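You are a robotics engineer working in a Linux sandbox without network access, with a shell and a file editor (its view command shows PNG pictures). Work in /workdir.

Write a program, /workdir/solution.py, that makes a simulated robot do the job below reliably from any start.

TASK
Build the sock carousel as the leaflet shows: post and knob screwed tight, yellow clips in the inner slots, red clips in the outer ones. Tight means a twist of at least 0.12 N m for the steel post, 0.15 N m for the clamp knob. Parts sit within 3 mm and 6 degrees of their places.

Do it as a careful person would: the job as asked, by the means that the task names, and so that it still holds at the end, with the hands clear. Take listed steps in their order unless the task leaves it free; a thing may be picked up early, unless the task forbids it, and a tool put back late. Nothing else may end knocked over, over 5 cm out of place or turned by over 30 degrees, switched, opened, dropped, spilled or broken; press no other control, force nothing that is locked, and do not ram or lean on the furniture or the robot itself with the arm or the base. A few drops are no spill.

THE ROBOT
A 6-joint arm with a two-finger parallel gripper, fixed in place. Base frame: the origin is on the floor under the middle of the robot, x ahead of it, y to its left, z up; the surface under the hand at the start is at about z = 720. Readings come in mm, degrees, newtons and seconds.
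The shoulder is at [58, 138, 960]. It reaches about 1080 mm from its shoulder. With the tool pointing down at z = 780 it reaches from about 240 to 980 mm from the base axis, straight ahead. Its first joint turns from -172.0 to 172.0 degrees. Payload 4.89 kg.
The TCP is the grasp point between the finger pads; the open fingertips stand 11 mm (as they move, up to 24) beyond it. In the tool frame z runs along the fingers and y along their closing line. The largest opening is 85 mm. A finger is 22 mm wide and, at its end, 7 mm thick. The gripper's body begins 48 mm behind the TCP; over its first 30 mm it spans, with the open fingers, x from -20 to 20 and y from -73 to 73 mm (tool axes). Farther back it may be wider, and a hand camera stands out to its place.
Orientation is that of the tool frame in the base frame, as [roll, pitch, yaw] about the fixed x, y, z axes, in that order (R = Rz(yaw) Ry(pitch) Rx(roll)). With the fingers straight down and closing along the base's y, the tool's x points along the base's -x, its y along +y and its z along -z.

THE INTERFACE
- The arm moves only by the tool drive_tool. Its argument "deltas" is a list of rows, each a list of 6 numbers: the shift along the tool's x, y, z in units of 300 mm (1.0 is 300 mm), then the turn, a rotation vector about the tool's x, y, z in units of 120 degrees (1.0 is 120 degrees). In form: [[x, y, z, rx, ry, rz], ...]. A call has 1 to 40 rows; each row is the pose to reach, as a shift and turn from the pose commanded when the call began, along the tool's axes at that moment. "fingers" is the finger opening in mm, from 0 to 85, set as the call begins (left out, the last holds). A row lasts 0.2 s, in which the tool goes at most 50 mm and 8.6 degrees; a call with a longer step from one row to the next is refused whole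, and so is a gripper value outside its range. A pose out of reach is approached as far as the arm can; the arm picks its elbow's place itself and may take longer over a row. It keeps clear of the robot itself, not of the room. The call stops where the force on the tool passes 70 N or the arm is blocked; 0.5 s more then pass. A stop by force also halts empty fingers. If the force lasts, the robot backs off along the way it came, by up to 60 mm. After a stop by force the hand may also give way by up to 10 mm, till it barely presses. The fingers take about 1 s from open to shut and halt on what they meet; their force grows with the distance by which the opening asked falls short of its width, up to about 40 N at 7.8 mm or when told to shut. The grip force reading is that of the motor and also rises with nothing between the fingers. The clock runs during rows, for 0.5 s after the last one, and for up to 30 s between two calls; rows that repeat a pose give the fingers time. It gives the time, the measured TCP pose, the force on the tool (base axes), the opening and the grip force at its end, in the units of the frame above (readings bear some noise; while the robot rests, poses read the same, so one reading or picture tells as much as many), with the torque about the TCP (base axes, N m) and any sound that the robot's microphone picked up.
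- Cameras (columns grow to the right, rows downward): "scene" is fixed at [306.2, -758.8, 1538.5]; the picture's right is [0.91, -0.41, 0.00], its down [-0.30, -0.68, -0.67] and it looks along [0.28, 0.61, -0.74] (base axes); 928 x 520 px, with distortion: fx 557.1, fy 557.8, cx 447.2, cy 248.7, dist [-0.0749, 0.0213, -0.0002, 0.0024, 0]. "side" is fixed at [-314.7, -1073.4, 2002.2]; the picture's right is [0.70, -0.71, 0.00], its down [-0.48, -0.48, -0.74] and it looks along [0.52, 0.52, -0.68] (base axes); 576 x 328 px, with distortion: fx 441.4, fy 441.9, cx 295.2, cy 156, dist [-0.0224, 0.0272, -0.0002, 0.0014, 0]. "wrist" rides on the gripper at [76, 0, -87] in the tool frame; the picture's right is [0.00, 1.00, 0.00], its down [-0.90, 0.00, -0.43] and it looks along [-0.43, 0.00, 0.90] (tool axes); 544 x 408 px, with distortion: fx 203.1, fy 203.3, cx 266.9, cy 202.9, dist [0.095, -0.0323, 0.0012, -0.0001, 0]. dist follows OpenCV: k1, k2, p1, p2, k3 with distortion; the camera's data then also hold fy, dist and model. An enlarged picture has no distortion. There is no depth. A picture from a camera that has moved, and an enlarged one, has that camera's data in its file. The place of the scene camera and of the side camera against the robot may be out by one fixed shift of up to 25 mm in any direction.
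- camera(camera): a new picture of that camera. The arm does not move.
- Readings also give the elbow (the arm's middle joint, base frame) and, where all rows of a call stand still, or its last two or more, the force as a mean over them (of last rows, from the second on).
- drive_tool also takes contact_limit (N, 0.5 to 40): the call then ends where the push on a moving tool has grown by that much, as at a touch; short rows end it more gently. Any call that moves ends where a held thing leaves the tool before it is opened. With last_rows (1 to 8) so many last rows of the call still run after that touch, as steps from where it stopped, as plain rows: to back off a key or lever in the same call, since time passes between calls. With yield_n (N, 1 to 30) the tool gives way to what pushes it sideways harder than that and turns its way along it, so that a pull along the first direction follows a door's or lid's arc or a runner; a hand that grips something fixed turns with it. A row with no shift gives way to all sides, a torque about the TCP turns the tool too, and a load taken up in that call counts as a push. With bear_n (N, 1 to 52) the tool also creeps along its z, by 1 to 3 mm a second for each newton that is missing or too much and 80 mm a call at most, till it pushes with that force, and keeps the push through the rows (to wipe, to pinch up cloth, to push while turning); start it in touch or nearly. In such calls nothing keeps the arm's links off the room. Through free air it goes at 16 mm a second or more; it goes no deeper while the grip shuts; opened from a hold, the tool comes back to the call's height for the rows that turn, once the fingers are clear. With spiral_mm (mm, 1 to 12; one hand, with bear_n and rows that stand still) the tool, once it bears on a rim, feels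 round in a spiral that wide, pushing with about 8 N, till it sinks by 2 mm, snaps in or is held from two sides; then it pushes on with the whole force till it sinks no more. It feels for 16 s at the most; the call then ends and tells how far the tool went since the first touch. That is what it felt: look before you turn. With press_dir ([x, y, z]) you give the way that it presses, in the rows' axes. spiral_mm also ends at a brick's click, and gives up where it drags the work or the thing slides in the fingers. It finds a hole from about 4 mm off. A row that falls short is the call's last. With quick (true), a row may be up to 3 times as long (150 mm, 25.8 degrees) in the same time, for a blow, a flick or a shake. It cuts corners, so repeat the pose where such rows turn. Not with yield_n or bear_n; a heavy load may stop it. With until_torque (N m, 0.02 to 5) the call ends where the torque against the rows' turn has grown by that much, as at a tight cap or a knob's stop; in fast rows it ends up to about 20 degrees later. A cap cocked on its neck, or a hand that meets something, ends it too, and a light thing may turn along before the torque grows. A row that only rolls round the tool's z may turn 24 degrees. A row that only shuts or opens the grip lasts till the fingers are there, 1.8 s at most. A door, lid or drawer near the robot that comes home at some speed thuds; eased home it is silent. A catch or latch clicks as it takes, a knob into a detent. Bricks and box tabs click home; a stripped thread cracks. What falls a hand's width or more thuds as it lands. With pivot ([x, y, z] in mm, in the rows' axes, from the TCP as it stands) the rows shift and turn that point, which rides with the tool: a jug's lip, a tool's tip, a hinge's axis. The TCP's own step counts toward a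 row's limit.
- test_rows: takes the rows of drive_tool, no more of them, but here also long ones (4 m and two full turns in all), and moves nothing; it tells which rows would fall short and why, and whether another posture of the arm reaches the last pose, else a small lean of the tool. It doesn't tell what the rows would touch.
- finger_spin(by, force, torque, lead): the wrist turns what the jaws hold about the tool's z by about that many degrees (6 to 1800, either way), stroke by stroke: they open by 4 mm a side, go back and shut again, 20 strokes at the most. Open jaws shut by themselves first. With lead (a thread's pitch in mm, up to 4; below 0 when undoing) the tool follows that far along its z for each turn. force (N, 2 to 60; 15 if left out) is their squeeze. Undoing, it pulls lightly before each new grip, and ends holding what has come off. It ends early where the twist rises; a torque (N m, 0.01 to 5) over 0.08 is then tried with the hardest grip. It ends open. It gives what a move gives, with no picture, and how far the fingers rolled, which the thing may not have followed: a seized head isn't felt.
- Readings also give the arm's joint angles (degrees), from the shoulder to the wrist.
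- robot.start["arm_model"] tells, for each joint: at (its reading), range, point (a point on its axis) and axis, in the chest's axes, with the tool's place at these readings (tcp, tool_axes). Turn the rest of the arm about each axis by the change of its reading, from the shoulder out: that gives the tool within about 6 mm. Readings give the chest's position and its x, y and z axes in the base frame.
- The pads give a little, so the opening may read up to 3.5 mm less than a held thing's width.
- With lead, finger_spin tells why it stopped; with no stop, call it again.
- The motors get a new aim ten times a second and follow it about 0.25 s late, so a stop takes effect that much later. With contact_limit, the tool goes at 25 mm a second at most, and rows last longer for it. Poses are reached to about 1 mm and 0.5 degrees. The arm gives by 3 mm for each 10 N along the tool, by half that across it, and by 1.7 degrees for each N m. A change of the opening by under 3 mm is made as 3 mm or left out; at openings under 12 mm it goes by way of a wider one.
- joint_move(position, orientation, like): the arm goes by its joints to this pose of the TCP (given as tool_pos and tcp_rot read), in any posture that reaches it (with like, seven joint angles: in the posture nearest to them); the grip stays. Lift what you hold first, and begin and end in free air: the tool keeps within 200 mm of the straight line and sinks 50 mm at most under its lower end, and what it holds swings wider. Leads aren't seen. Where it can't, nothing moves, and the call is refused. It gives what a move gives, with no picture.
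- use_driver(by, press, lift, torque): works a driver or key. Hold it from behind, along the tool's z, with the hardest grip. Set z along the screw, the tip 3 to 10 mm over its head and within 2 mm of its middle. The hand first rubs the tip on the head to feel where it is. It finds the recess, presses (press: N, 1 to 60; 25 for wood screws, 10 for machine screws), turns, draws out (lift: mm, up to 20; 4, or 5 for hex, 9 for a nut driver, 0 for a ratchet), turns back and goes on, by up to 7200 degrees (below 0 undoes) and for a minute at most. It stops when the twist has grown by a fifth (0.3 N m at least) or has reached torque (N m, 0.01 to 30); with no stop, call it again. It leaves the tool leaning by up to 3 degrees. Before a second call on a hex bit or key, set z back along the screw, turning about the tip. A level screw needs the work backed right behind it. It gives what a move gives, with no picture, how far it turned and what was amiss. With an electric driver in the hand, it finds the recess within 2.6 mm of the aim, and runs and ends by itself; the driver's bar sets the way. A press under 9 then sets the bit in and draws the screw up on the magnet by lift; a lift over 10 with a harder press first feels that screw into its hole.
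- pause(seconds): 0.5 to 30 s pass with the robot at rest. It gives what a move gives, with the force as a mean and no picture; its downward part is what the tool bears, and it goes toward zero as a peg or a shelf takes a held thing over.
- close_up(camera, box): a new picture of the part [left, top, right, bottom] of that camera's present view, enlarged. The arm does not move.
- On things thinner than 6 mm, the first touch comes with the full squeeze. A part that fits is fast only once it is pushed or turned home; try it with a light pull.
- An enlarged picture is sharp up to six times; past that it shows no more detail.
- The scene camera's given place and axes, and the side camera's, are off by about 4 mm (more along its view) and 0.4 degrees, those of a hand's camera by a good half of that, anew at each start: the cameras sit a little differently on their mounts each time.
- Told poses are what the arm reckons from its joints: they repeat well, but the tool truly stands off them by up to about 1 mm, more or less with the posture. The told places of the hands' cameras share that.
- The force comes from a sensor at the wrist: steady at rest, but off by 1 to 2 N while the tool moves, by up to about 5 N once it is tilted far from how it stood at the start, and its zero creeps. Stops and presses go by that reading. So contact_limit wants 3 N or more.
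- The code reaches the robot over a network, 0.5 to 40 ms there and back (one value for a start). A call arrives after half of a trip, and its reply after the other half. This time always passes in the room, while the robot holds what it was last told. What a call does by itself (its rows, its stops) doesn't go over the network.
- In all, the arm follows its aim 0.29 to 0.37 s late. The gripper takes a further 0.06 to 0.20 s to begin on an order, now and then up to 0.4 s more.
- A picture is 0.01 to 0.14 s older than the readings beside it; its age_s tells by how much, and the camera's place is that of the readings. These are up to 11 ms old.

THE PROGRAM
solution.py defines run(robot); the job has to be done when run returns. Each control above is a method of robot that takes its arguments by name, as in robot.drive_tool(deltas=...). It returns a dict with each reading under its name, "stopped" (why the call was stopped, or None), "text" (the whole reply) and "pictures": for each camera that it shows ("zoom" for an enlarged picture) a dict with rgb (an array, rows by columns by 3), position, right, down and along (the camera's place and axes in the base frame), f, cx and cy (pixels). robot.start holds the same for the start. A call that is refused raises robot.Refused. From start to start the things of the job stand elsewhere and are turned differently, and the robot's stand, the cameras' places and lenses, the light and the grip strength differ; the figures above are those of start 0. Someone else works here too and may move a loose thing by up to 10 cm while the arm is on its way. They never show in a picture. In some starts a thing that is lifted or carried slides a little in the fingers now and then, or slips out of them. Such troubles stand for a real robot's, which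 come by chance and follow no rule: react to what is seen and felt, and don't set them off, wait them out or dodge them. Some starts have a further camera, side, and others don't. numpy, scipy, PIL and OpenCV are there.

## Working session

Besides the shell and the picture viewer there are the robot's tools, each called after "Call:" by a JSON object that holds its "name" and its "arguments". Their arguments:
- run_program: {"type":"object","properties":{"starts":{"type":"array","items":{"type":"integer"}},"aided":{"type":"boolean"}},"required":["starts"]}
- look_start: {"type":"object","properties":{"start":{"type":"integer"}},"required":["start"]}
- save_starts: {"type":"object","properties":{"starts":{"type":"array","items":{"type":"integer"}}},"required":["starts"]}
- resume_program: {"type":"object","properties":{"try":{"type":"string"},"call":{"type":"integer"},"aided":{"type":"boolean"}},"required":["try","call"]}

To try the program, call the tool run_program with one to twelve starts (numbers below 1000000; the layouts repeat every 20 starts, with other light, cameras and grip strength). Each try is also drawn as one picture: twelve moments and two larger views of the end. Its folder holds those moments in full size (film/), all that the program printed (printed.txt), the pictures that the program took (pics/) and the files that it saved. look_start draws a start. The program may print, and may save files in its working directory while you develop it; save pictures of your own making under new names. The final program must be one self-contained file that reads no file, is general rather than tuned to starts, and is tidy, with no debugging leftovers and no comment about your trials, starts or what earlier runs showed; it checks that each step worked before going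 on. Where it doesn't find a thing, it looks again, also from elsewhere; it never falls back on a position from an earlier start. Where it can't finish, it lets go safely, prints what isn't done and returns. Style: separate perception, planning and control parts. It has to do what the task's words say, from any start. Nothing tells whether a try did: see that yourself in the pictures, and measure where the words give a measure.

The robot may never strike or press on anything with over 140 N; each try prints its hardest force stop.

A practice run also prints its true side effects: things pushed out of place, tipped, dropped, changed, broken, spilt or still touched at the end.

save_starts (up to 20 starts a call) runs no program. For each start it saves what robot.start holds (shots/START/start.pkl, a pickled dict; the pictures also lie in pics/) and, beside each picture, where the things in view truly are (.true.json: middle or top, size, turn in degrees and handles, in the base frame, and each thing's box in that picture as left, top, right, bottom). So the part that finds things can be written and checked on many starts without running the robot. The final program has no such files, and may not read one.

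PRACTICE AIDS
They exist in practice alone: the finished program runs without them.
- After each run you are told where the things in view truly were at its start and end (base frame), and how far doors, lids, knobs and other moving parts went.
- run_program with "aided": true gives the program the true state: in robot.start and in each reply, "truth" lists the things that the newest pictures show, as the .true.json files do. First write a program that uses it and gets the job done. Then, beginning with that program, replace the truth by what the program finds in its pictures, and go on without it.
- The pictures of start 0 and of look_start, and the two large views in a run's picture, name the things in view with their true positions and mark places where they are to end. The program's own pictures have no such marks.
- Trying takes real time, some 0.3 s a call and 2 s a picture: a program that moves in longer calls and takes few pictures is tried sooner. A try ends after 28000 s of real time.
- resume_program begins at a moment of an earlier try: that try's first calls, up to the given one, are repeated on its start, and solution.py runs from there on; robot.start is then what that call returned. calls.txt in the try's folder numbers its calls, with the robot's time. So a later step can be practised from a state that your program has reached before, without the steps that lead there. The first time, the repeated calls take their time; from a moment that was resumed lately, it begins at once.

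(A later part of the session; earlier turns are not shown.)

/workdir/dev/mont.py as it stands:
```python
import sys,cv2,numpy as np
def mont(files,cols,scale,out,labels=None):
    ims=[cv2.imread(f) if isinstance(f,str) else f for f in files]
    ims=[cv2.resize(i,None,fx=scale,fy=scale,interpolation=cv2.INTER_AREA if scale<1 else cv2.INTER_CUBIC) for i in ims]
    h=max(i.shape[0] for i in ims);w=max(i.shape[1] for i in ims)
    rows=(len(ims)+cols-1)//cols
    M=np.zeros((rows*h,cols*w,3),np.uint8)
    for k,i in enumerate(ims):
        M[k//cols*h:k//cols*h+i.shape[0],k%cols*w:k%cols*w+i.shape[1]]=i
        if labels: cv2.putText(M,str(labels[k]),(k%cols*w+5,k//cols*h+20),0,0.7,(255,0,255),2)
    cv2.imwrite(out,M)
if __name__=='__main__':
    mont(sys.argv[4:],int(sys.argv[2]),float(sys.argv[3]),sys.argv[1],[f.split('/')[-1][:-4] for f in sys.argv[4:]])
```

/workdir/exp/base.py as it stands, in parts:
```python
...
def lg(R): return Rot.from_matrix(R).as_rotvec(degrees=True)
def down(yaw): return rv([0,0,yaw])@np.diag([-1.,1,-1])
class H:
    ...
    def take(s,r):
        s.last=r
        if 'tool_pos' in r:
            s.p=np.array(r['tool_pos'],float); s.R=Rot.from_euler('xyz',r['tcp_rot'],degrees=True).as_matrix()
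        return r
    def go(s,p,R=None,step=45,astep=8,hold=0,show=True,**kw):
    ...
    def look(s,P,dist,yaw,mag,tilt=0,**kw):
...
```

View /workdir/dev/m1.png

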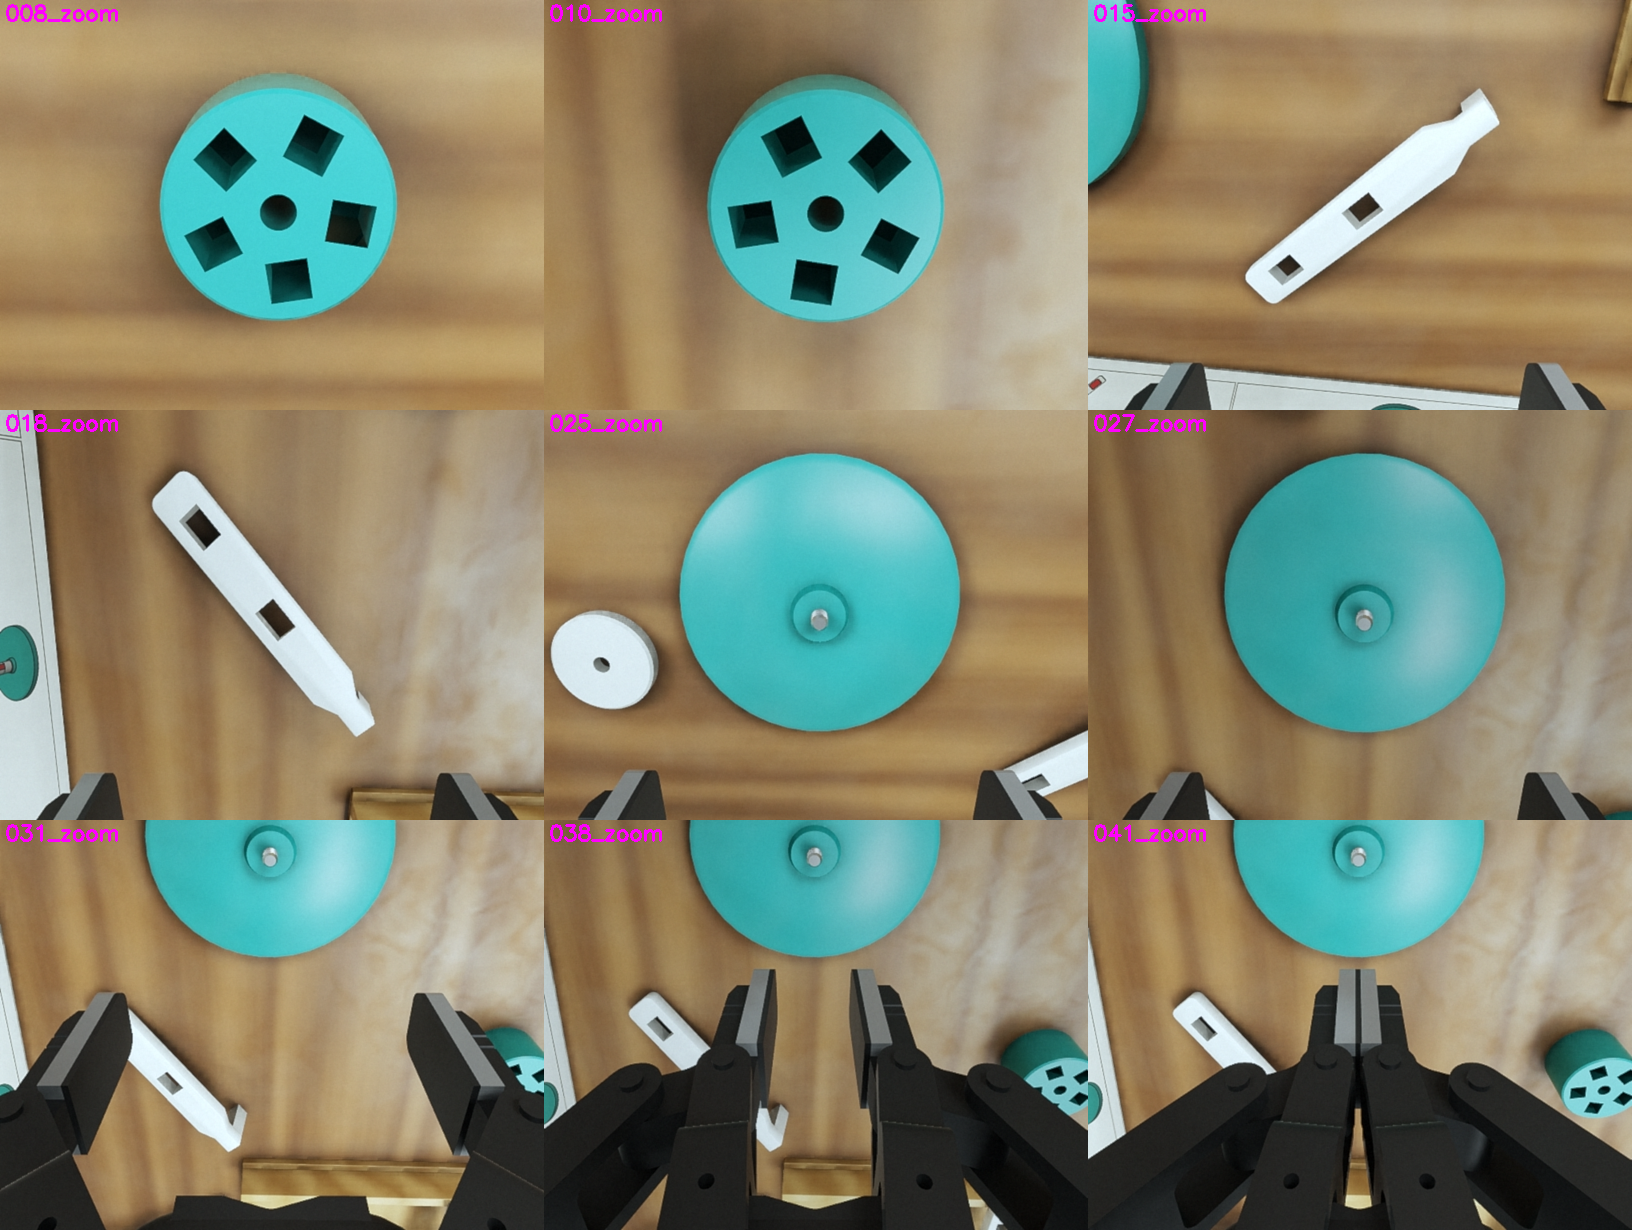

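View /workdir/dev/m2.png

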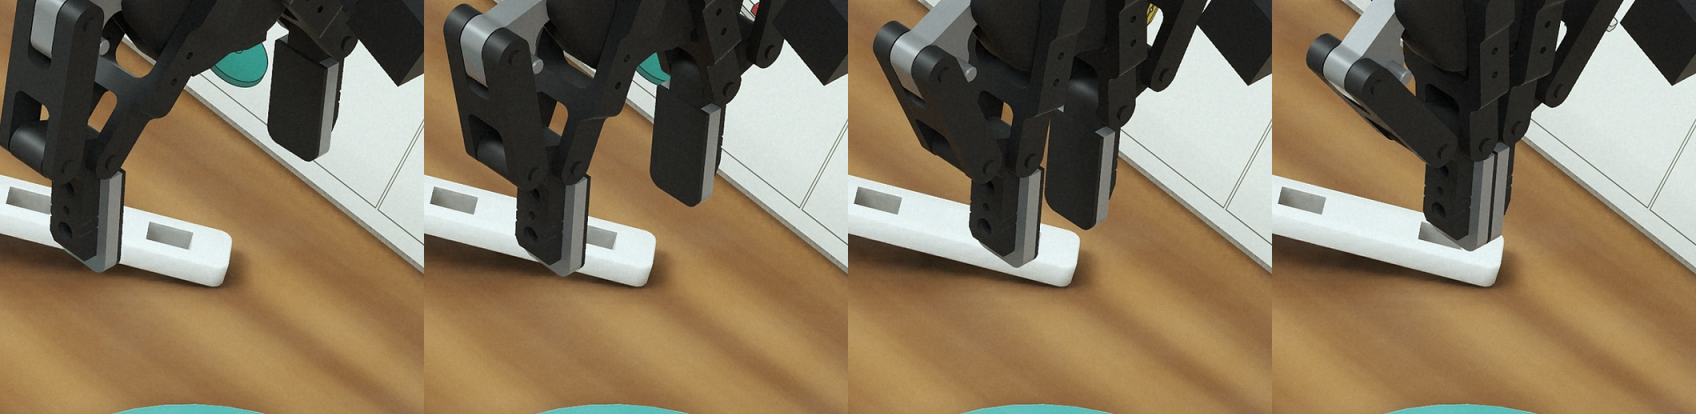

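```bash
cd /workdir; cat > dev/cam.py <<'E'
import json,cv2,numpy as np
np.set_printoptions(precision=2,suppress=True,linewidth=200)
def load(f):
    d=json.load(open(f.replace('.png','.json')))
    for k in ('position','right','down','along','dist'):
        if k in d: d[k]=np.array(d[k],float)
    d['rgb']=cv2.imread(f)[:,:,::-1].copy(); return d
def ray(c,u,v):
    x,y=(u-c['cx'])/c['f'],(v-c['cy'])/c.get('fy',c['f'])
    if 'dist' in c:
        x,y=cv2.undistortPoints(np.array([[[x,y]]],float),np.eye(3),c['dist'])[0,0]
    return c['right']*x+c['down']*y+c['along']
def onz(c,u,v,z):
    d=ray(c,u,v); return c['position']+d*(z-c['position'][2])/d[2]
E
python3 -c "
import sys; sys.path.insert(0,'dev')
from cam import *
c=load('runs/002_start17/pics/007_zoom.png')
print(onz(c,283,962-518,720),onz(c,473,1021-518,720))
for z in (745,750,755): print(onz(c,406,873-518,z))
for z in (830,840,850,860): print(z,onz(c,486,713-518,z))
for z in (880,890,900,910): print(z,onz(c,546,590-518,z))
c=load('shots/17/pics/000_scene.png'); print('knob',onz(c,414,348,738), onz(c,513,260,756))
"
```

```text
[ 748.24 -494.02  720.  ] [ 781.57 -557.17  720.  ]
[ 803.05 -507.17  745.  ]
[ 798.45 -508.21  750.  ]
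[ 793.85 -509.25  755.  ]
830 [ 816.37 -503.99  830.  ]
840 [ 805.78 -506.38  840.  ]
850 [ 795.19 -508.78  850.  ]
860 [ 784.6  -511.17  860.  ]
880 [ 836.56 -498.85  880.  ]
890 [ 824.78 -501.52  890.  ]
900 [ 813.  -504.2  900. ]
910 [ 801.22 -506.87  910.  ]
knob [ 492.8  -130.97  738.  ] [722.65 -98.14 756.  ]
```

```bash
cd /workdir; cat exp/base.py > solution.py; cat >> solution.py <<'E'
def run(robot):
    h=H(robot)
    # small moves: commanded offset vs measured
    p0=h.p.copy();R0=h.R.copy();c=np.zeros(3)
    for d in [[0,0,0],[.3,0,0],[.3,0,0],[.3,0,0],[.3,0,0],[-.3,0,0],[-.3,0,0],[-.3,0,0],[-.3,0,0],[0,.5,0],[0,.5,0],[0,-.5,0],[0,-.5,0],[0,0,.5],[0,0,.5],[0,0,-.5],[0,0,-.5],[2,0,0],[-2,0,0],[0,2,0],[0,-2,0],[0,0,0],[0,0,10],[0,0,0],[0,0,-10],[0,0,0]]:
        c+=d
        r=h.take(robot.drive_tool(deltas=[[d[0]/300,d[1]/300,d[2]/300,0,0,0]]))
        print('cmd',c,'meas',R0.T@(h.p-p0),lg(R0.T@h.R),r['time_s'])
    r=h.take(robot.pause(seconds=2));print('meas',R0.T@(h.p-p0),r['text'])
    def views(P,dist,mag,L):
        for yaw,tilt in L:
            h.look(P,dist,yaw,mag,tilt,show=False)
    views([550,63,745],150,2.5,[(0,0),(70,0),(140,0),(70,-25),(0,-25),(-70,0),(-140,0),(-70,-10)])
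    views([564,271,750],200,1.8,[(0,0),(0,-30),(80,-30),(80,0),(0,10),(-80,0),(-80,-30)])
    views([495,-136,735],150,4,[(-80,0),(0,0),(0,-30),(70,-20)])
    views([726,-104,745],170,2,[(0,-30),(-60,-30)])
    views([757,-224,725],150,2.5,[(-60,-10),(0,-25),(0,0)])
    views([562,-324,790],150,3,[(0,0),(0,-30),(-90,-30),(-90,0)])
    h.go([650,-450,1050],down(-30))
    views([797,-510,880],230,2.5,[(-30,0),(-30,-30),(30,-30),(-90,-30),(-90,0)])
    h.go([650,-450,1050],down(-30))
    views([797,-510,800],280,1.6,[(-30,-35)])
E
```

```text
(no output)
```

Call:
{"name": "run_program", "arguments": {"starts": [17]}}

```text
start 17: the program ran to its end; ended at 111 s after 97 calls; force stops 0; side effects: none; picture: runs/004_start17/film.png
truly, at the start (base frame, mm): carousel foot middle [726.0, -104.0, 738.0], turned -177.0 degrees; pocketed hub middle [550.0, 63.0, 736.0], turned 63.0 degrees; white carousel arm middle [799.0, 68.0, 726.0], turned -49.0 degrees; white carousel arm middle [564.0, 271.0, 742.0], turned -92.0 degrees; white carousel arm middle [489.0, 257.0, 742.0], turned -88.0 degrees; white carousel arm middle [634.0, 314.0, 742.0], turned 106.0 degrees; white carousel arm middle [829.0, 286.0, 726.0], turned -149.0 degrees; round hub cover middle [757.0, -224.0, 725.0], turned 176.0 degrees; yellow sock clip middle [512.0, -323.0, 764.0], turned -91.0 degrees; yellow sock clip middle [562.0, -324.0, 764.0], turned -91.0 degrees; yellow sock clip middle [612.0, -325.0, 764.0], turned -91.0 degrees; yellow sock clip middle [662.0, -326.0, 764.0], turned -91.0 degrees; yellow sock clip middle [712.0, -328.0, 764.0], turned -91.0 degrees; red sock clip middle [573.0, -394.0, 764.0], turned -90.0 degrees; red sock clip middle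 [623.0, -393.0, 764.0], turned -90.0 degrees; red sock clip middle [673.0, -393.0, 764.0], turned -90.0 degrees
truly, at the end (base frame, mm): carousel foot middle [726.0, -104.0, 738.0], turned -177.0 degrees; pocketed hub middle [550.0, 63.0, 736.0], turned 63.0 degrees; white carousel arm middle [799.0, 68.0, 726.0], turned -49.0 degrees; white carousel arm middle [564.0, 271.0, 742.0], turned -92.0 degrees; white carousel arm middle [489.0, 257.0, 742.0], turned -88.0 degrees; white carousel arm middle [634.0, 314.0, 742.0], turned 106.0 degrees; white carousel arm middle [829.0, 286.0, 726.0], turned -149.0 degrees; round hub cover middle [757.0, -224.0, 725.0], turned 176.0 degrees; yellow sock clip middle [512.0, -323.0, 764.0], turned -91.0 degrees; yellow sock clip middle [562.0, -324.0, 764.0], turned -91.0 degrees; yellow sock clip middle [612.0, -325.0, 764.0], turned -91.0 degrees; yellow sock clip middle [662.0, -326.0, 764.0], turned -91.0 degrees; yellow sock clip middle [706.0, -329.0, 764.0], turned -90.0 degrees; red sock clip middle [573.0, -394.0, 764.0], turned -90.0 degrees; red sock clip middle [623.0, -393.0, 764.0], turned -90.0 degrees; red sock clip middle [673.0, -393.0, 764.0], turned -90.0 degrees
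; it has an f, cx and cy of its own (410, 544, 3) real 0.7
zoom wrist 2.56 times; it has an f, cx and cy of its own (410, 544, 3) real 0.4
zoom wrist 1.86 times; it has an f, cx and cy of its own (410, 544, 3) real 0.7
zoom wrist 1.86 times; it has an f, cx and cy of its own (410, 544, 3) real 0.4
zoom wrist 1.87 times; it has an f, cx and cy of its own (410, 544, 3) real 0.5
zoom wrist 1.87 times; it has an f, cx and cy of its own (410, 544, 3) real 0.8
zoom wrist 1.86 times; it has an f, cx and cy of its own (410, 544, 3) real 0.4
zoom wrist 1.87 times; it has an f, cx and cy of its own (410, 544, 3) real 0.7
zoom wrist 1.86 times; it has an f, cx and cy of its own (410, 544, 3) real 0.4
zoom wrist 4.04 times; it has an f, cx and cy of its own (410, 544, 3) real 0.4
zoom wrist 4.04 times; it has an f, cx and cy of its own (410, 544, 3) real 0.8
zoom wrist 4.04 times; it has an f, cx and cy of its own (410, 544, 3) real 0.4
zoom wrist 4.04 times; it has an f, cx and cy of its own (410, 544, 3) real 0.4
zoom wrist 2.06 times; it has an f, cx and cy of its own (410, 544, 3) real 0.7
zoom wrist 2.06 times; it has an f, cx and cy of its own (410, 544, 3) real 0.4
zoom wrist 2.56 times; it has an f, cx and cy of its own (410, 544, 3) real 0.5
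zoom wrist 2.55 times; it has an f, cx and cy of its own (410, 544, 3) real 0.7
zoom wrist 2.55 times; it has an f, cx and cy of its own (410, 544, 3) real 0.4
zoom wrist 3.06 times; it has an f, cx and cy of its own (410, 544, 3) real 0.4
zoom wrist 3.06 times; it has an f, cx and cy of its own (410, 544, 3) real 0.7
zoom wrist 3.05 times; it has an f, cx and cy of its own (410, 544, 3) real 0.4
zoom wrist 3.06 times; it has an f, cx and cy of its own (410, 544, 3) real 0.4
go [ 650. -450. 1050.] err [0.1 0.4 0. ] [-0.17  0.1  -0.1 ] F [0.5, 0.2, -0.3] T [-0.02, 0.09, -0.01] gap 85.1 0.1 t 95.4 None [] real 1.7
zoom wrist 2.55 times; it has an f, cx and cy of its own (410, 544, 3) real 0.4
zoom wrist 2.55 times; it has an f, cx and cy of its own (410, 544, 3) real 0.4
zoom wrist 2.56 times; it has an f, cx and cy of its own (410, 544, 3) real 0.7
zoom wrist 2.55 times; it has an f, cx and cy of its own (410, 544, 3) real 0.5
zoom wrist 2.56 times; it has an f, cx and cy of its own (410, 544, 3) real 0.8
go [ 650. -450. 1050.] err [0.  0.6 0.2] [ 0.22 -0.01 -0.1 ] F [-0.2, 0.4, -0.1] T [-0.04, -0.01, 0.0] gap 85.1 0.1 t 109.1 None [] real 1.7
zoom wrist 1.66 times; it has an f, cx and cy of its own (410, 544, 3) real 0.5
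```

```bash
cd /workdir/runs/004_start17; head -28 printed.txt | cut -c1-120; cd pics; ls *zoom.png | tr '\n' ' '; F=($(ls *zoom.png)); python3 /workdir/dev/mont.py /workdir/dev/m1.png 4 0.9 ${F[3]} ${F[4]} ${F[8]} ${F[9]} ${F[11]} ${F[12]} ${F[15]} ${F[17]} ${F[19]} ${F[22]} ${F[24]} ${F[25]} ${F[26]} ${F[28]} ${F[29]} ${F[33]}
```

```text
cmd [0. 0. 0.] meas [ 0.1  0.2 -0. ] [0. 0. 0.] 0.9
cmd [0.3 0.  0. ] meas [ 0.1  0.2 -0. ] [0. 0. 0.] 1.8
cmd [0.6 0.  0. ] meas [ 0.1  0.2 -0. ] [0. 0. 0.] 2.6
cmd [0.9 0.  0. ] meas [ 1.2  0.1 -0.1] [0. 0. 0.] 3.5
cmd [1.2 0.  0. ] meas [ 1.2  0.1 -0.1] [0. 0. 0.] 4.3
cmd [0.9 0.  0. ] meas [ 1.2  0.1 -0.1] [0. 0. 0.] 5.2
cmd [0.6 0.  0. ] meas [ 1.2  0.1 -0.1] [0. 0. 0.] 6.1
cmd [0.3 0.  0. ] meas [ 0.2  0.3 -0.4] [0. 0. 0.] 6.9
cmd [-0.  0.  0.] meas [ 0.3  0.2 -0.4] [0. 0. 0.] 7.8
cmd [-0.   0.5  0. ] meas [ 0.3  0.2 -0.4] [0. 0. 0.] 8.7
cmd [-0.  1.  0.] meas [ 0.   1.4 -0.6] [0. 0. 0.] 9.5
cmd [-0.   0.5  0. ] meas [ 0.   1.3 -0.6] [0. 0. 0.] 10.4
cmd [-0.  0.  0.] meas [ 0.1  0.1 -0.4] [0. 0. 0.] 11.2
cmd [-0.   0.   0.5] meas [0.2 0.4 0.5] [0. 0. 0.] 12.1
cmd [-0.  0.  1.] meas [0.2 0.4 0.5] [0. 0. 0.] 13.0
cmd [-0.   0.   0.5] meas [0.2 0.4 0.4] [0. 0. 0.] 13.8
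cmd [-0.  0.  0.] meas [ 0.3  0.2 -0.3] [0. 0. 0.] 14.7
cmd [2. 0. 0.] meas [ 1.8  0.2 -0.4] [0. 0. 0.] 15.6
cmd [0. 0. 0.] meas [ 0.4  0.4 -0.5] [0. 0. 0.] 16.4
cmd [0. 2. 0.] meas [-0.2  2.4 -0.6] [ 0.1 -0.  -0. ] 17.3
cmd [0. 0. 0.] meas [ 0.4  0.5 -0.2] [0. 0. 0.] 18.1
cmd [0. 0. 0.] meas [ 0.4  0.5 -0.2] [0. 0. 0.] 19.0
cmd [ 0.  0. 10.] meas [ 0.6  0.3 10. ] [0. 0. 0.] 19.9
cmd [ 0.  0. 10.] meas [0.7 0.3 9.9] [0. 0. 0.] 20.7
cmd [0. 0. 0.] meas [ 0.4  0.5 -0.6] [0. 0. 0.] 21.6
cmd [0. 0. 0.] meas [ 0.3  0.5 -0.4] [0. 0. 0.] 22.4
meas [ 0.3  0.5 -0.4] time_s: 24.9
tool_pos: [542.9, 138.2, 1034.6]
034_zoom.png 036_zoom.png 039_zoom.png 041_zoom.png 044_zoom.png 046_zoom.png 049_zoom.png 051_zoom.png 054_zoom.png 056_zoom.png 058_zoom.png 061_zoom.png 063_zoom.png 066_zoom.png 068_zoom.png 070_zoom.png 073_zoom.png 075_zoom.png 077_zoom.png 080_zoom.png 082_zoom.png 084_zoom.png 087_zoom.png 089_zoom.png 091_zoom.png 094_zoom.png 096_zoom.png 098_zoom.png 102_zoom.png 104_zoom.png 107_zoom.png 109_zoom.png 112_zoom.png 115_zoom.png 
```

View /workdir/dev/m1.png

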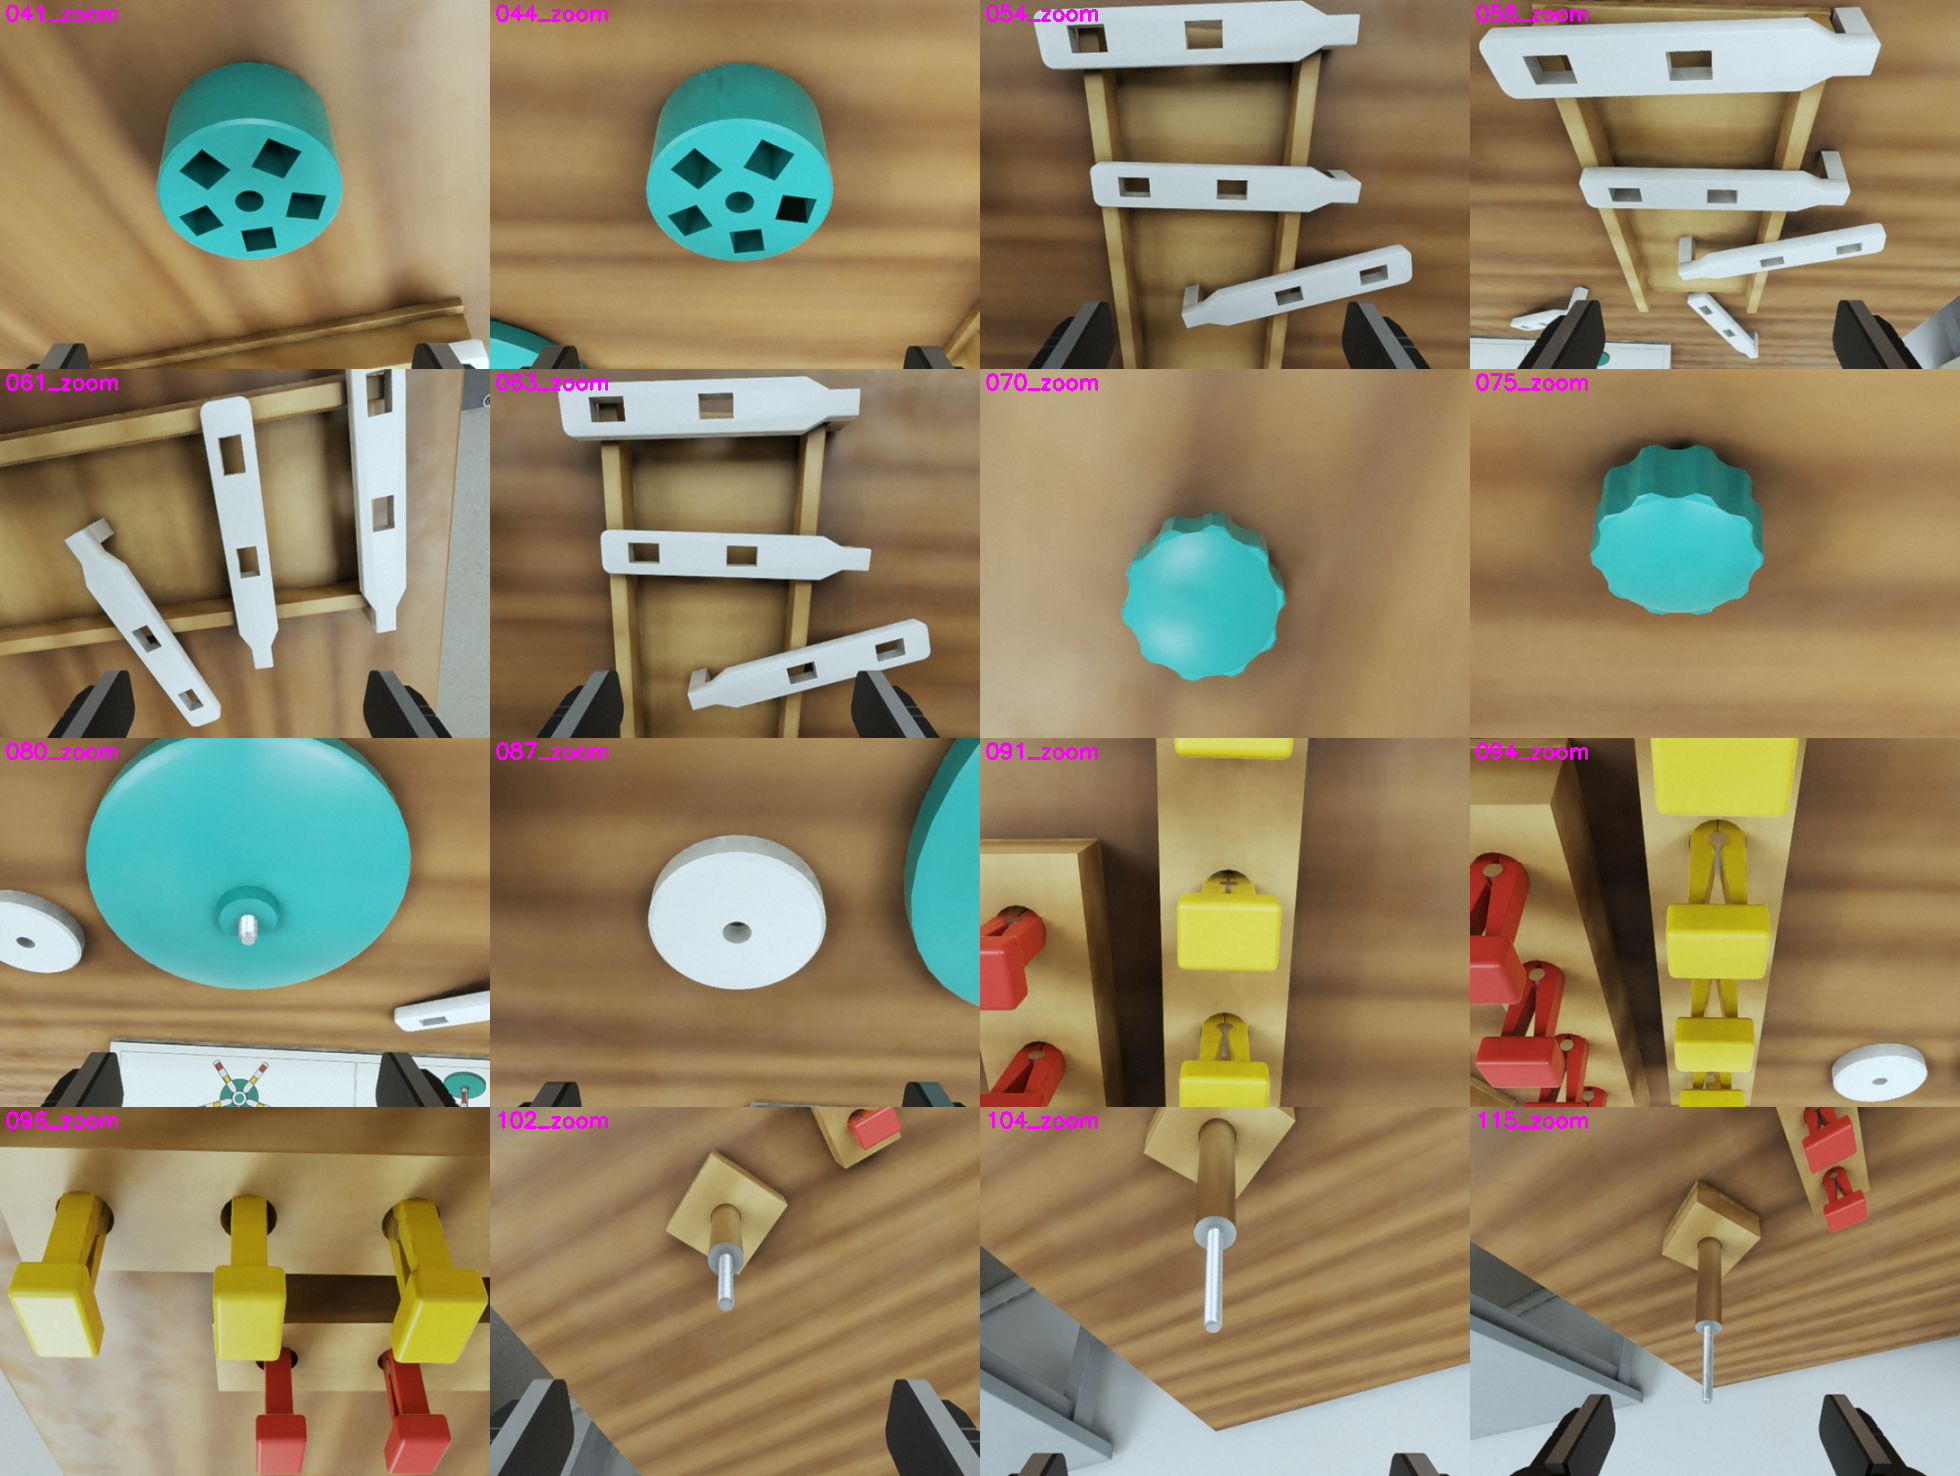

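```bash
cd /workdir; mkdir -p src; cat > src/a_geometry.py <<'E'
"""Builds the sock carousel: post, hub, five arms, cover, knob, yellow clips, red clips.

Parts: geometry and part models, perception, planning, control, and the job itself.
Lengths are in mm, angles in degrees, forces in N.
"""
import itertools

import cv2
import numpy as np
from scipy import ndimage
from scipy.spatial import ConvexHull, cKDTree
from scipy.spatial.transform import Rotation

# ======================================================================================
# Geometry
# ======================================================================================
X, Y, Z = np.eye(3)


def unit(v):
    return np.asarray(v, float) / max(np.linalg.norm(v), 1e-9)


def wrap(angle, period=360.0):
    return (angle + period / 2) % period - period / 2


def bearing(v):
    return float(np.degrees(np.arctan2(v[1], v[0])))


def heading(angle):
    return np.array([np.cos(np.radians(angle)), np.sin(np.radians(angle)), 0.0])


def angle_between(a, b):
    return float(np.degrees(np.arccos(np.clip(unit(a) @ unit(b), -1, 1))))


def rotation(vector):
    return cv2.Rodrigues(np.radians(np.asarray(vector, float)))[0]


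def rotation_vector(matrix):
    return Rotation.from_matrix(matrix).as_rotvec(degrees=True)


class Pose:
    """A rigid transform."""

    def __init__(self, p=(0, 0, 0), R=None):
        self.p = np.array(p, float)
        self.R = np.eye(3) if R is None else np.array(R, float)

    def __matmul__(self, other):
        return Pose(self.R @ other.p + self.p, self.R @ other.R)

    def __call__(self, points):
        return np.asarray(points, float) @ self.R.T + self.p

    def inv(self):
        return Pose(-self.R.T @ self.p, self.R.T)

    def shifted(self, shift):
        return Pose(self.p + shift, self.R)

    def turned(self, vector, about=None):
        """Turned by a rotation vector in the outer frame, about a point (its own origin by default)."""
        about, turn = self.p if about is None else np.asarray(about, float), rotation(vector)
        return Pose(about + turn @ (self.p - about), turn @ self.R)

    def towards(self, other, share):
        turn = rotation(share * rotation_vector(other.R @ self.R.T))
        return Pose(self.p + share * (other.p - self.p), turn @ self.R)

    def apart(self, other):
        """Distance and angle to another pose."""
        return np.linalg.norm(other.p - self.p), np.linalg.norm(rotation_vector(other.R @ self.R.T))

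    @property
    def yaw(self):
        return bearing(self.R[:, 0])

    @property
    def tilt(self):
        return angle_between(self.R[:, 2], Z)


def upright(p, yaw=0.0):
    return Pose(p, rotation(yaw * Z))


def twist(q):
    return Pose(q[:3], rotation(q[3:6]))


def axes_from(z, y):
    """Right-handed axes with the given z and a y as near as can be to the given one."""
    z = unit(z)
    x = unit(np.cross(y, z))
    return np.column_stack([x, np.cross(z, x), z])


def pointing_down(yaw):
    """Tool axes with the fingers down and the hand camera looking towards the bearing yaw."""
    return rotation(yaw * Z) @ np.diag([-1.0, 1.0, -1.0])


def circle(radius, count=32):
    a = np.linspace(0, 2 * np.pi, count, endpoint=False)
    return radius * np.column_stack([np.cos(a), np.sin(a)])


def rectangle(x0, x1, y0, y1):
    return np.array([[x0, y0], [x1, y0], [x1, y1], [x0, y1]], float)


def rounded(x0, x1, y0, y1, radius):
    a = np.radians([[180], [270], [0], [90]] + np.linspace(0, 90, 4))
    corners = rectangle(x0 + radius, x1 - radius, y0 + radius, y1 - radius)
    return (corners[:, None] + radius * np.stack([np.cos(a), np.sin(a)], -1)).reshape(-1, 2)


def layers(*levels):
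    """The corners of a convex solid, from pairs of an outline and its height."""
    return np.vstack([np.column_stack([outline, np.full(len(outline), z)]) for outline, z in levels])


def box(x0, x1, y0, y1, z0, z1):
    return layers((rectangle(x0, x1, y0, y1), z0), (rectangle(x0, x1, y0, y1), z1))


def lathe(*profile, count=32):
    return layers(*[(circle(radius, count), z) for radius, z in profile])
E
cat > dev/fit0.py <<'E'
exec(open('/workdir/src/a_geometry.py').read())
import sys,glob,json; sys.path.insert(0,'/workdir/dev')
from cam import load
from mont import mont
np.set_printoptions(precision=2,suppress=True,linewidth=200)
class View:
    def __init__(s,d):
        R=np.column_stack([d['right'],d['down'],d['along']]); u,_,v=np.linalg.svd(R)
        s.told=Pose(d['position'],u@v); s.f=d['f']; s.c=np.array([d['cx'],d['cy']]); s.rgb=d['rgb']
        s.img=cv2.GaussianBlur(s.rgb.astype(np.float32),(0,0),0.7)
    def proj(s,P,corr):
        q=(s.told@corr).inv()(P); return q[:,:2]/q[:,2:]*s.f+s.c
TEALW=np.array([-1,.5,.5]);WHITEW=np.array([0,0,1.]);LUM=np.array([0,.6,.4]);YEL=np.array([0,1.,-.8]);REDW=np.array([1,-1,0.])
def samples(view,corr,pose,solids,faces,step=5):
    """returns index triples into the stacked vertex array"""
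    V=np.vstack([s for s,_ in solids]+[f for f,_,_,_ in faces]); uv=view.proj(pose(V),corr)
    mask=np.zeros(view.rgb.shape[:2],np.uint8); E=[];o=0
    for s,w in solids:
        h=cv2.convexHull(uv[o:o+len(s)].astype(np.float32),returnPoints=False)[:,0]+o
        cv2.fillConvexPoly(mask,np.round(uv[h]*16).astype(np.int32),1,shift=4)
        if w is not None: E+=[(a,b,w,1,uv[h].mean(0),1) for a,b in zip(h,np.roll(h,-1))]
        o+=len(s)
    eye=pose.inv()((view.told@corr).p)
    for f,n,w,sg in faces:
        h=np.arange(len(f))+o;o+=len(f)
        if unit(eye-f.mean(0))@n>0.25: E+=[(a,b,w,0,uv[h].mean(0),sg) for a,b in zip(h,np.roll(h,-1))]
    out=[]
    H,W=mask.shape
    for a,b,w,sil,c,sg in E:
        d=uv[b]-uv[a];L=np.linalg.norm(d)
        if L<2: continue
        n=np.array([d[1],-d[0]])/L
        if n@(uv[a]-c)*sg<0:n=-n
        k=max(1,int(L/step))
        for t in (np.arange(k)+.5)/k:
            p=uv[a]+t*d;q=np.round(p+2.5*n).astype(int)
            if not(8<q[0]<W-8 and 8<q[1]<H-8):continue
            if sil and mask[q[1],q[0]]:continue
            out.append((a,b,t,*p,*n,*w))
    return np.array(out).reshape(-1,10)
def search(view,S,r):
    t=np.arange(-r-1,r+1.01,0.5); p=S[:,None,3:5]+t[None,:,None]*S[:,None,5:7]
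    f=(cv2.remap(view.img,p[...,0].astype(np.float32),p[...,1].astype(np.float32),cv2.INTER_CUBIC,borderMode=cv2.BORDER_REPLICATE)*S[:,None,7:]).sum(-1)
    g=f[:,:-2]-f[:,2:];tt=t[1:-1]
    k=np.argmax(g[:,1:-1]*np.exp(-.5*(tt[1:-1]/r)**2),1)+1;i=np.arange(len(S))
    a,b,c=g[i,k-1],g[i,k],g[i,k+1]
    d=tt[k]+.5*np.clip(.5*(a-c)/np.minimum(a-2*b+c,-1e-6),-1,1)
    return d,b
def fit(views,model,x0,sig,radii=(25,15,10,6,4,3,2,2),out=None,verbose=True):
    """model(x,k)->(corr,pose,solids,faces)"""
    x=np.array(x0,float);sig=np.array(sig,float);free=np.nonzero(sig>0)[0]
    for r in radii:
        Js=[];ds=[];ws=[];dbg=[]
        for k,v in enumerate(views):
            m=model(x,k);S=samples(v,*m)
            if not len(S): dbg.append((S,[],[])); continue
            d,b=search(v,S,r)
            def pr(x):
                c,p,so,fa=model(x,k);V=np.vstack([s for s,_ in so]+[f[0] for f in fa])
                P=V[S[:,0].astype(int)]*(1-S[:,2:3])+V[S[:,1].astype(int)]*S[:,2:3]
                return (v.proj(p(P),c)*S[:,5:7]).sum(1)
            u0=pr(x);J=np.column_stack([(pr(x+np.eye(len(x))[j]*.01)-u0)/.01 for j in free])
            Js.append(J);ds.append(d);ws.append(np.clip(b/15,0,1)**2);dbg.append((S,d,b))
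        J=np.vstack(Js);d=np.concatenate(ds);w0=np.concatenate(ws);dx=np.zeros(len(free))
        for it in range(6):
            e=d-J@dx;sc=max(0.5,r/2/(1+it));w=w0/(1+(e/sc)**2)**2/0.5**2
            A=J.T@(J*w[:,None])+np.diag(1/sig[free]**2)
            dx=np.linalg.solve(A,J.T@(w*d)-(x-x0)[free]/sig[free]**2)
        x[free]+=dx
    if verbose: print('med resid px',[round(float(np.median(np.abs(q[1]))),2) for q in dbg if len(q[1])])
    if out:
        ims=[]
        for v,(S,d,b) in zip(views,dbg):
            im=cv2.resize(v.rgb[:,:,::-1],None,fx=2,fy=2,interpolation=cv2.INTER_CUBIC)
            for s,e,q in zip(S,d,b): cv2.circle(im,tuple(np.round((s[3:5]*2+.5)*16).astype(int)),24,(0,160,0) if abs(e)<.6 and q>6 else (0,0,255),-1,shift=4)
            if len(S):
                lo=np.maximum(S[:,3:5].min(0)*2-20,0).astype(int);hi=(S[:,3:5].max(0)*2+20).astype(int); im=im[lo[1]:hi[1],lo[0]:hi[0]]
            ims.append(im)
        mont(ims[:out[1]],out[2],1,out[0])
    return x
def V(run,ks): return [View(load(f'/workdir/runs/{run}/pics/{k:03d}_zoom.png')) for k in ks]
E
cat > dev/g_hub.py <<'E'
exec(open('/workdir/dev/fit0.py').read())
vs=V('004_start17',[34,36,39,41,44,46,49,51])+V('003_start17',[8,10,13])
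def model(x,k):
    R,H,c,rp,a,b,rh=x[10:17]
    so=[(lathe((R-c,0),(R,c),(R,H-c),(R-c,H),count=48),TEALW)]
    fa=[(layers((circle(rh,16),H)),Z,LUM,-1)]+[(upright([0,0,0],72*i)(layers((rectangle(rp-a,rp+a,-b,b),H))),Z,LUM,-1) for i in range(5)]
    return twist(x[4:10]),upright([x[0],x[1],x[2]+720],x[3]),so,fa
x0=np.r_[550,63,0,63,np.zeros(6),29,32,.8,18,5.5,5.5,4.5]
x=fit(vs,model,x0,np.r_[5,5,.01,20,[3]*3,[.5]*3,[0]*7],radii=(25,15,10,6))
x=fit(vs,model,x,np.r_[5,5,2,20,[3]*3,[.5]*3,[1]*7],radii=(6,4,3,2,2),out=('/workdir/dev/m1.png',6,3))
print(x[:4],x[4:10],x[10:])
np.save('/workdir/dev/corr17.npy',x[4:10])
E
python3 dev/g_hub.py
```

```text
med resid px [0.46, 0.36, 0.7, 1.37, 1.04, 0.45, 0.38, 0.47, 0.32, 0.48, 0.42]
med resid px [0.29, 0.37, 0.62, 0.47, 0.11, 0.38, 0.13, 0.14, 0.1, 0.21, 0.13]
[549.14  63.31  -1.92  81.03] [-0.93 -0.72 -3.97  0.18 -0.04 -0.27] [29.14 32.62  1.19 18.05  5.41  5.3   4.57]
```

View /workdir/dev/m1.png

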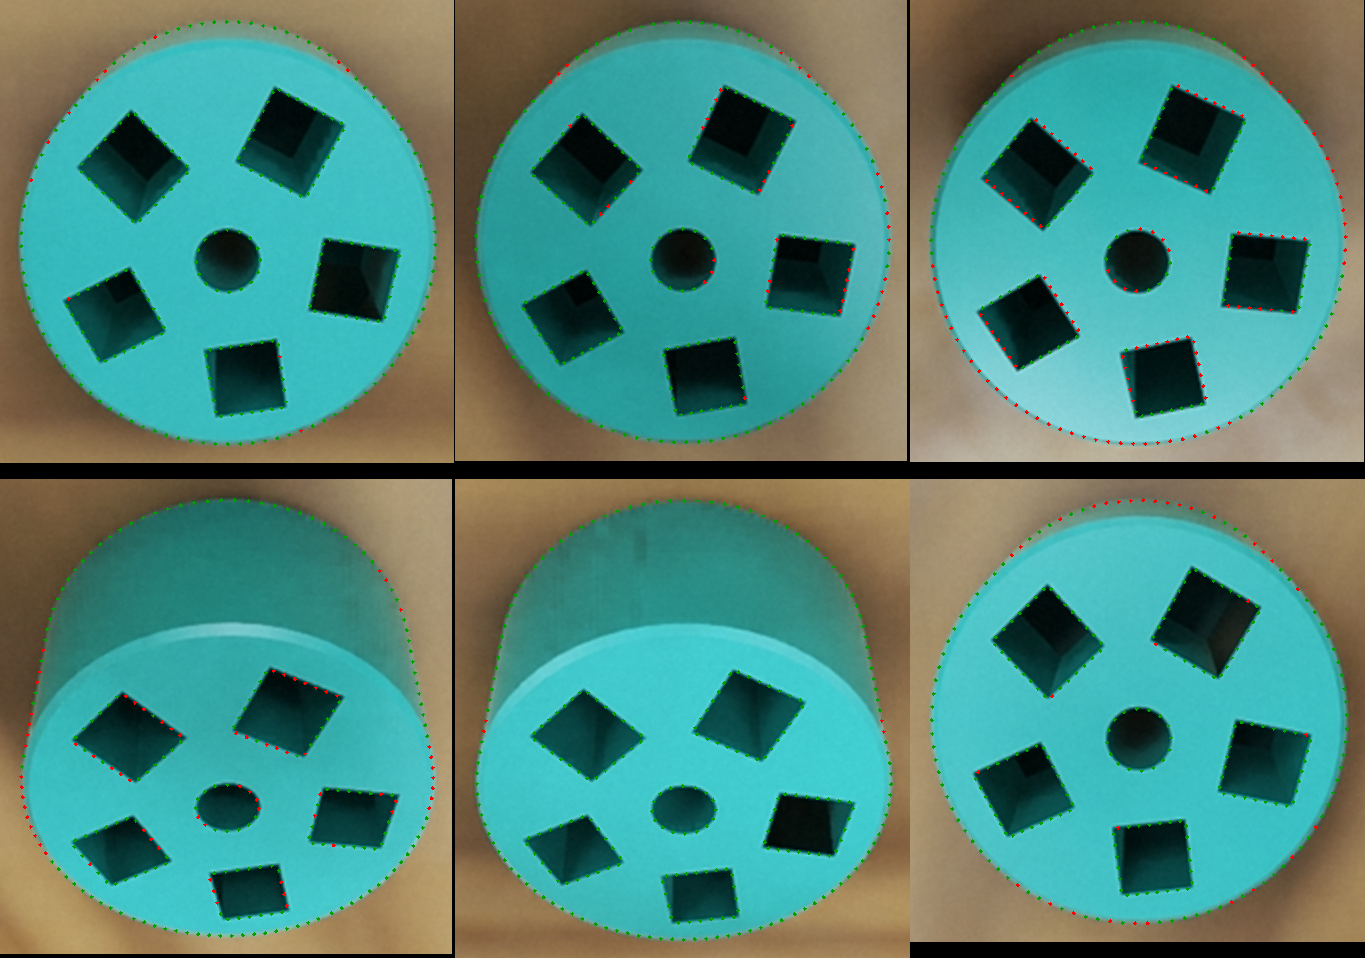

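```bash
cd /workdir; cat > dev/g_hub2.py <<'E'
exec(open('/workdir/dev/fit0.py').read())
vs=V('004_start17',[34,36,39,41,44,46,49,51])+V('003_start17',[8,10,13])
class Corr(Pose): pass
def model(x,k):
    R,H,c,rp,a,b,rh=29,32,1,18,*x[10:13]
    v=vs[k]
    if not hasattr(v,'f0'): v.f0=v.f;v.c0=v.c.copy()
    v.f=v.f0*(1+x[13]/100); v.c=v.c0+x[14:16]*v.f0/203
    so=[(lathe((R-c,0),(R,c),(R,H-c),(R-c,H),count=48),TEALW)]
    fa=[(layers((circle(rh,16),H)),Z,LUM,-1)]+[(upright([0,0,0],72*i)(layers((rectangle(rp-a,rp+a,-b,b),H))),Z,LUM,-1) for i in range(5)]
    return twist(x[4:10]),upright([x[0],x[1],x[2]+720],x[3]),so,fa
x0=np.r_[549.1,63.3,-1.4,81,np.load('/workdir/dev/corr17.npy'),5.4,5.3,4.5,0,0,0]
for s in ([0,0,0],[2,0,0],[2,3,3]):
    x=fit(vs,model,x0,np.r_[5,5,2,20,[3]*3,[.5]*3,[1]*3,s],radii=(6,4,3,2,2))
    print(x[:4],x[4:10],x[10:])
E
python3 dev/g_hub2.py
cat > dev/g_arm.py <<'E'
exec(open('/workdir/dev/fit0.py').read())
C=twist(np.load('/workdir/dev/corr17.npy'))
# arm frame: origin on the top face over the peg's middle, x towards the outer end
def arm(g):
    x0,x1,xt0,xt1,w,wn,th,c,rr,pa,pb,pl,pc,s1,s2,sa,sb=g
    def bar(i): return np.vstack([[[xt0,wn-i],[xt0,-wn+i],[xt1,-w+i],[xt1,w-i]],rounded(60,x1-i,-w+i,w-i,rr)[4:12]])
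    so=[layers((bar(c),-th),(bar(0),-th+c),(bar(0),-c),(bar(c),0)),
        layers((rectangle(x0+c,xt0+1,-wn+c,wn-c),-th),(rectangle(x0,xt0+1,-wn,wn),-th+c),(rectangle(x0,xt0+1,-wn,wn),-c),(rectangle(x0+c,xt0+1,-wn+c,wn-c),0)),
        layers((rectangle(-pa,pa,-pb,pb),-th),(rectangle(-pa,pa,-pb,pb),-pl+pc),(rectangle(-pa+pc,pa-pc,-pb+pc,pb-pc),-pl))]
    fa=[(layers((rectangle(s-sa,s+sa,-sb,sb),0)),Z,LUM,-1) for s in (s1,s2)]
    return [(s,WHITEW) for s in so],fa
g0=np.array([-5,146,9,24,12,6,12,.8,5,5,5,36,1,68,120,8.5,5.5])
vs=V('004_start17',[54,56,58,61,63,66,68]);vs=vs+vs[:2]+vs[3:5]
def model(x,k):
    P=upright([564,271,760-1.5],-92)@Pose([-70.5,0,0])@twist(x[:6]) if k<7 else upright([489,257,760-1.5],-88)@Pose([-70.5,0,0])@twist(x[6:12])
    return (C,P,*arm(x[12:]))
x=np.r_[np.zeros(12),g0]
x=fit(vs,model,x,np.r_[[3]*12,0*g0],radii=(15,10,6))
x=fit(vs,model,x,np.r_[[3]*12,0*g0+2],radii=(10,8,6,4,3))
x=fit(vs,model,x,np.r_[[3]*12,0*g0+2],radii=(3,2,2),out=('/workdir/dev/m1.png',11,2))
print(x[:12]);print(dict(zip('x0,x1,xt0,xt1,w,wn,th,c,rr,pa,pb,pl,pc,s1,s2,sa,sb'.split(','),x[12:].round(2).tolist())))
E
python3 dev/g_arm.py; python3 -c "
import cv2
a=cv2.imread('/workdir/runs/004_start17/pics/056_zoom.png')[0:130,300:480]
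b=cv2.imread('/workdir/runs/002_start17/pics/008_zoom.png')[150:330,540:720]
c=cv2.imread('/workdir/runs/004_start17/pics/068_zoom.png')
import sys; sys.path.insert(0,'/workdir/dev')
from mont import mont
mont([a,b,cv2.resize(c,None,fx=.4,fy=.4)],3,3,'/workdir/dev/m2.png')"
```

```text
med resid px [0.35, 0.39, 0.56, 0.46, 0.12, 0.38, 0.11, 0.15, 0.13, 0.2, 0.16]
[549.14  63.32  -1.5   80.89] [-0.92 -0.97 -3.21  0.16 -0.07 -0.13] [5.39 5.28 4.55 0.   0.   0.  ]
med resid px [0.33, 0.4, 0.56, 0.48, 0.12, 0.41, 0.11, 0.14, 0.12, 0.19, 0.17]
[549.14  63.31  -1.5   80.91] [-0.92 -0.92 -3.5   0.18 -0.07 -0.15] [5.39 5.28 4.55 0.18 0.   0.  ]
med resid px [0.3, 0.38, 0.58, 0.48, 0.12, 0.38, 0.11, 0.14, 0.13, 0.19, 0.15]
[549.14  63.31  -1.45  80.92] [-0.9  -0.86 -3.69 -0.36 -0.19 -0.17] [ 5.39  5.29  4.55 -0.01 -0.43  1.96]
med resid px [0.25, 0.7, 0.24, 0.28, 0.23, 0.31, 0.51, 0.32, 0.94, 0.26, 0.26]
med resid px [0.1, 0.19, 0.24, 0.14, 0.12, 0.3, 0.49, 0.27, 0.08, 0.09, 0.12]
med resid px [0.1, 0.2, 0.23, 0.12, 0.12, 0.3, 0.5, 0.27, 0.09, 0.1, 0.11]
[ 0.45 -1.87  0.32  0.05  0.07  0.74  0.41 -0.37  0.33 -0.02 -0.04 -0.12]
{'x0': -4.81, 'x1': 146.74, 'xt0': 10.39, 'xt1': 22.29, 'w': 12.08, 'wn': 6.08, 'th': 10.0, 'c': 0.57, 'rr': 5.03, 'pa': 5.32, 'pb': 4.98, 'pl': 36.23, 'pc': 0.77, 's1': 67.5, 's2': 122.6, 'sa': 8.64, 'sb': 5.67}
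```

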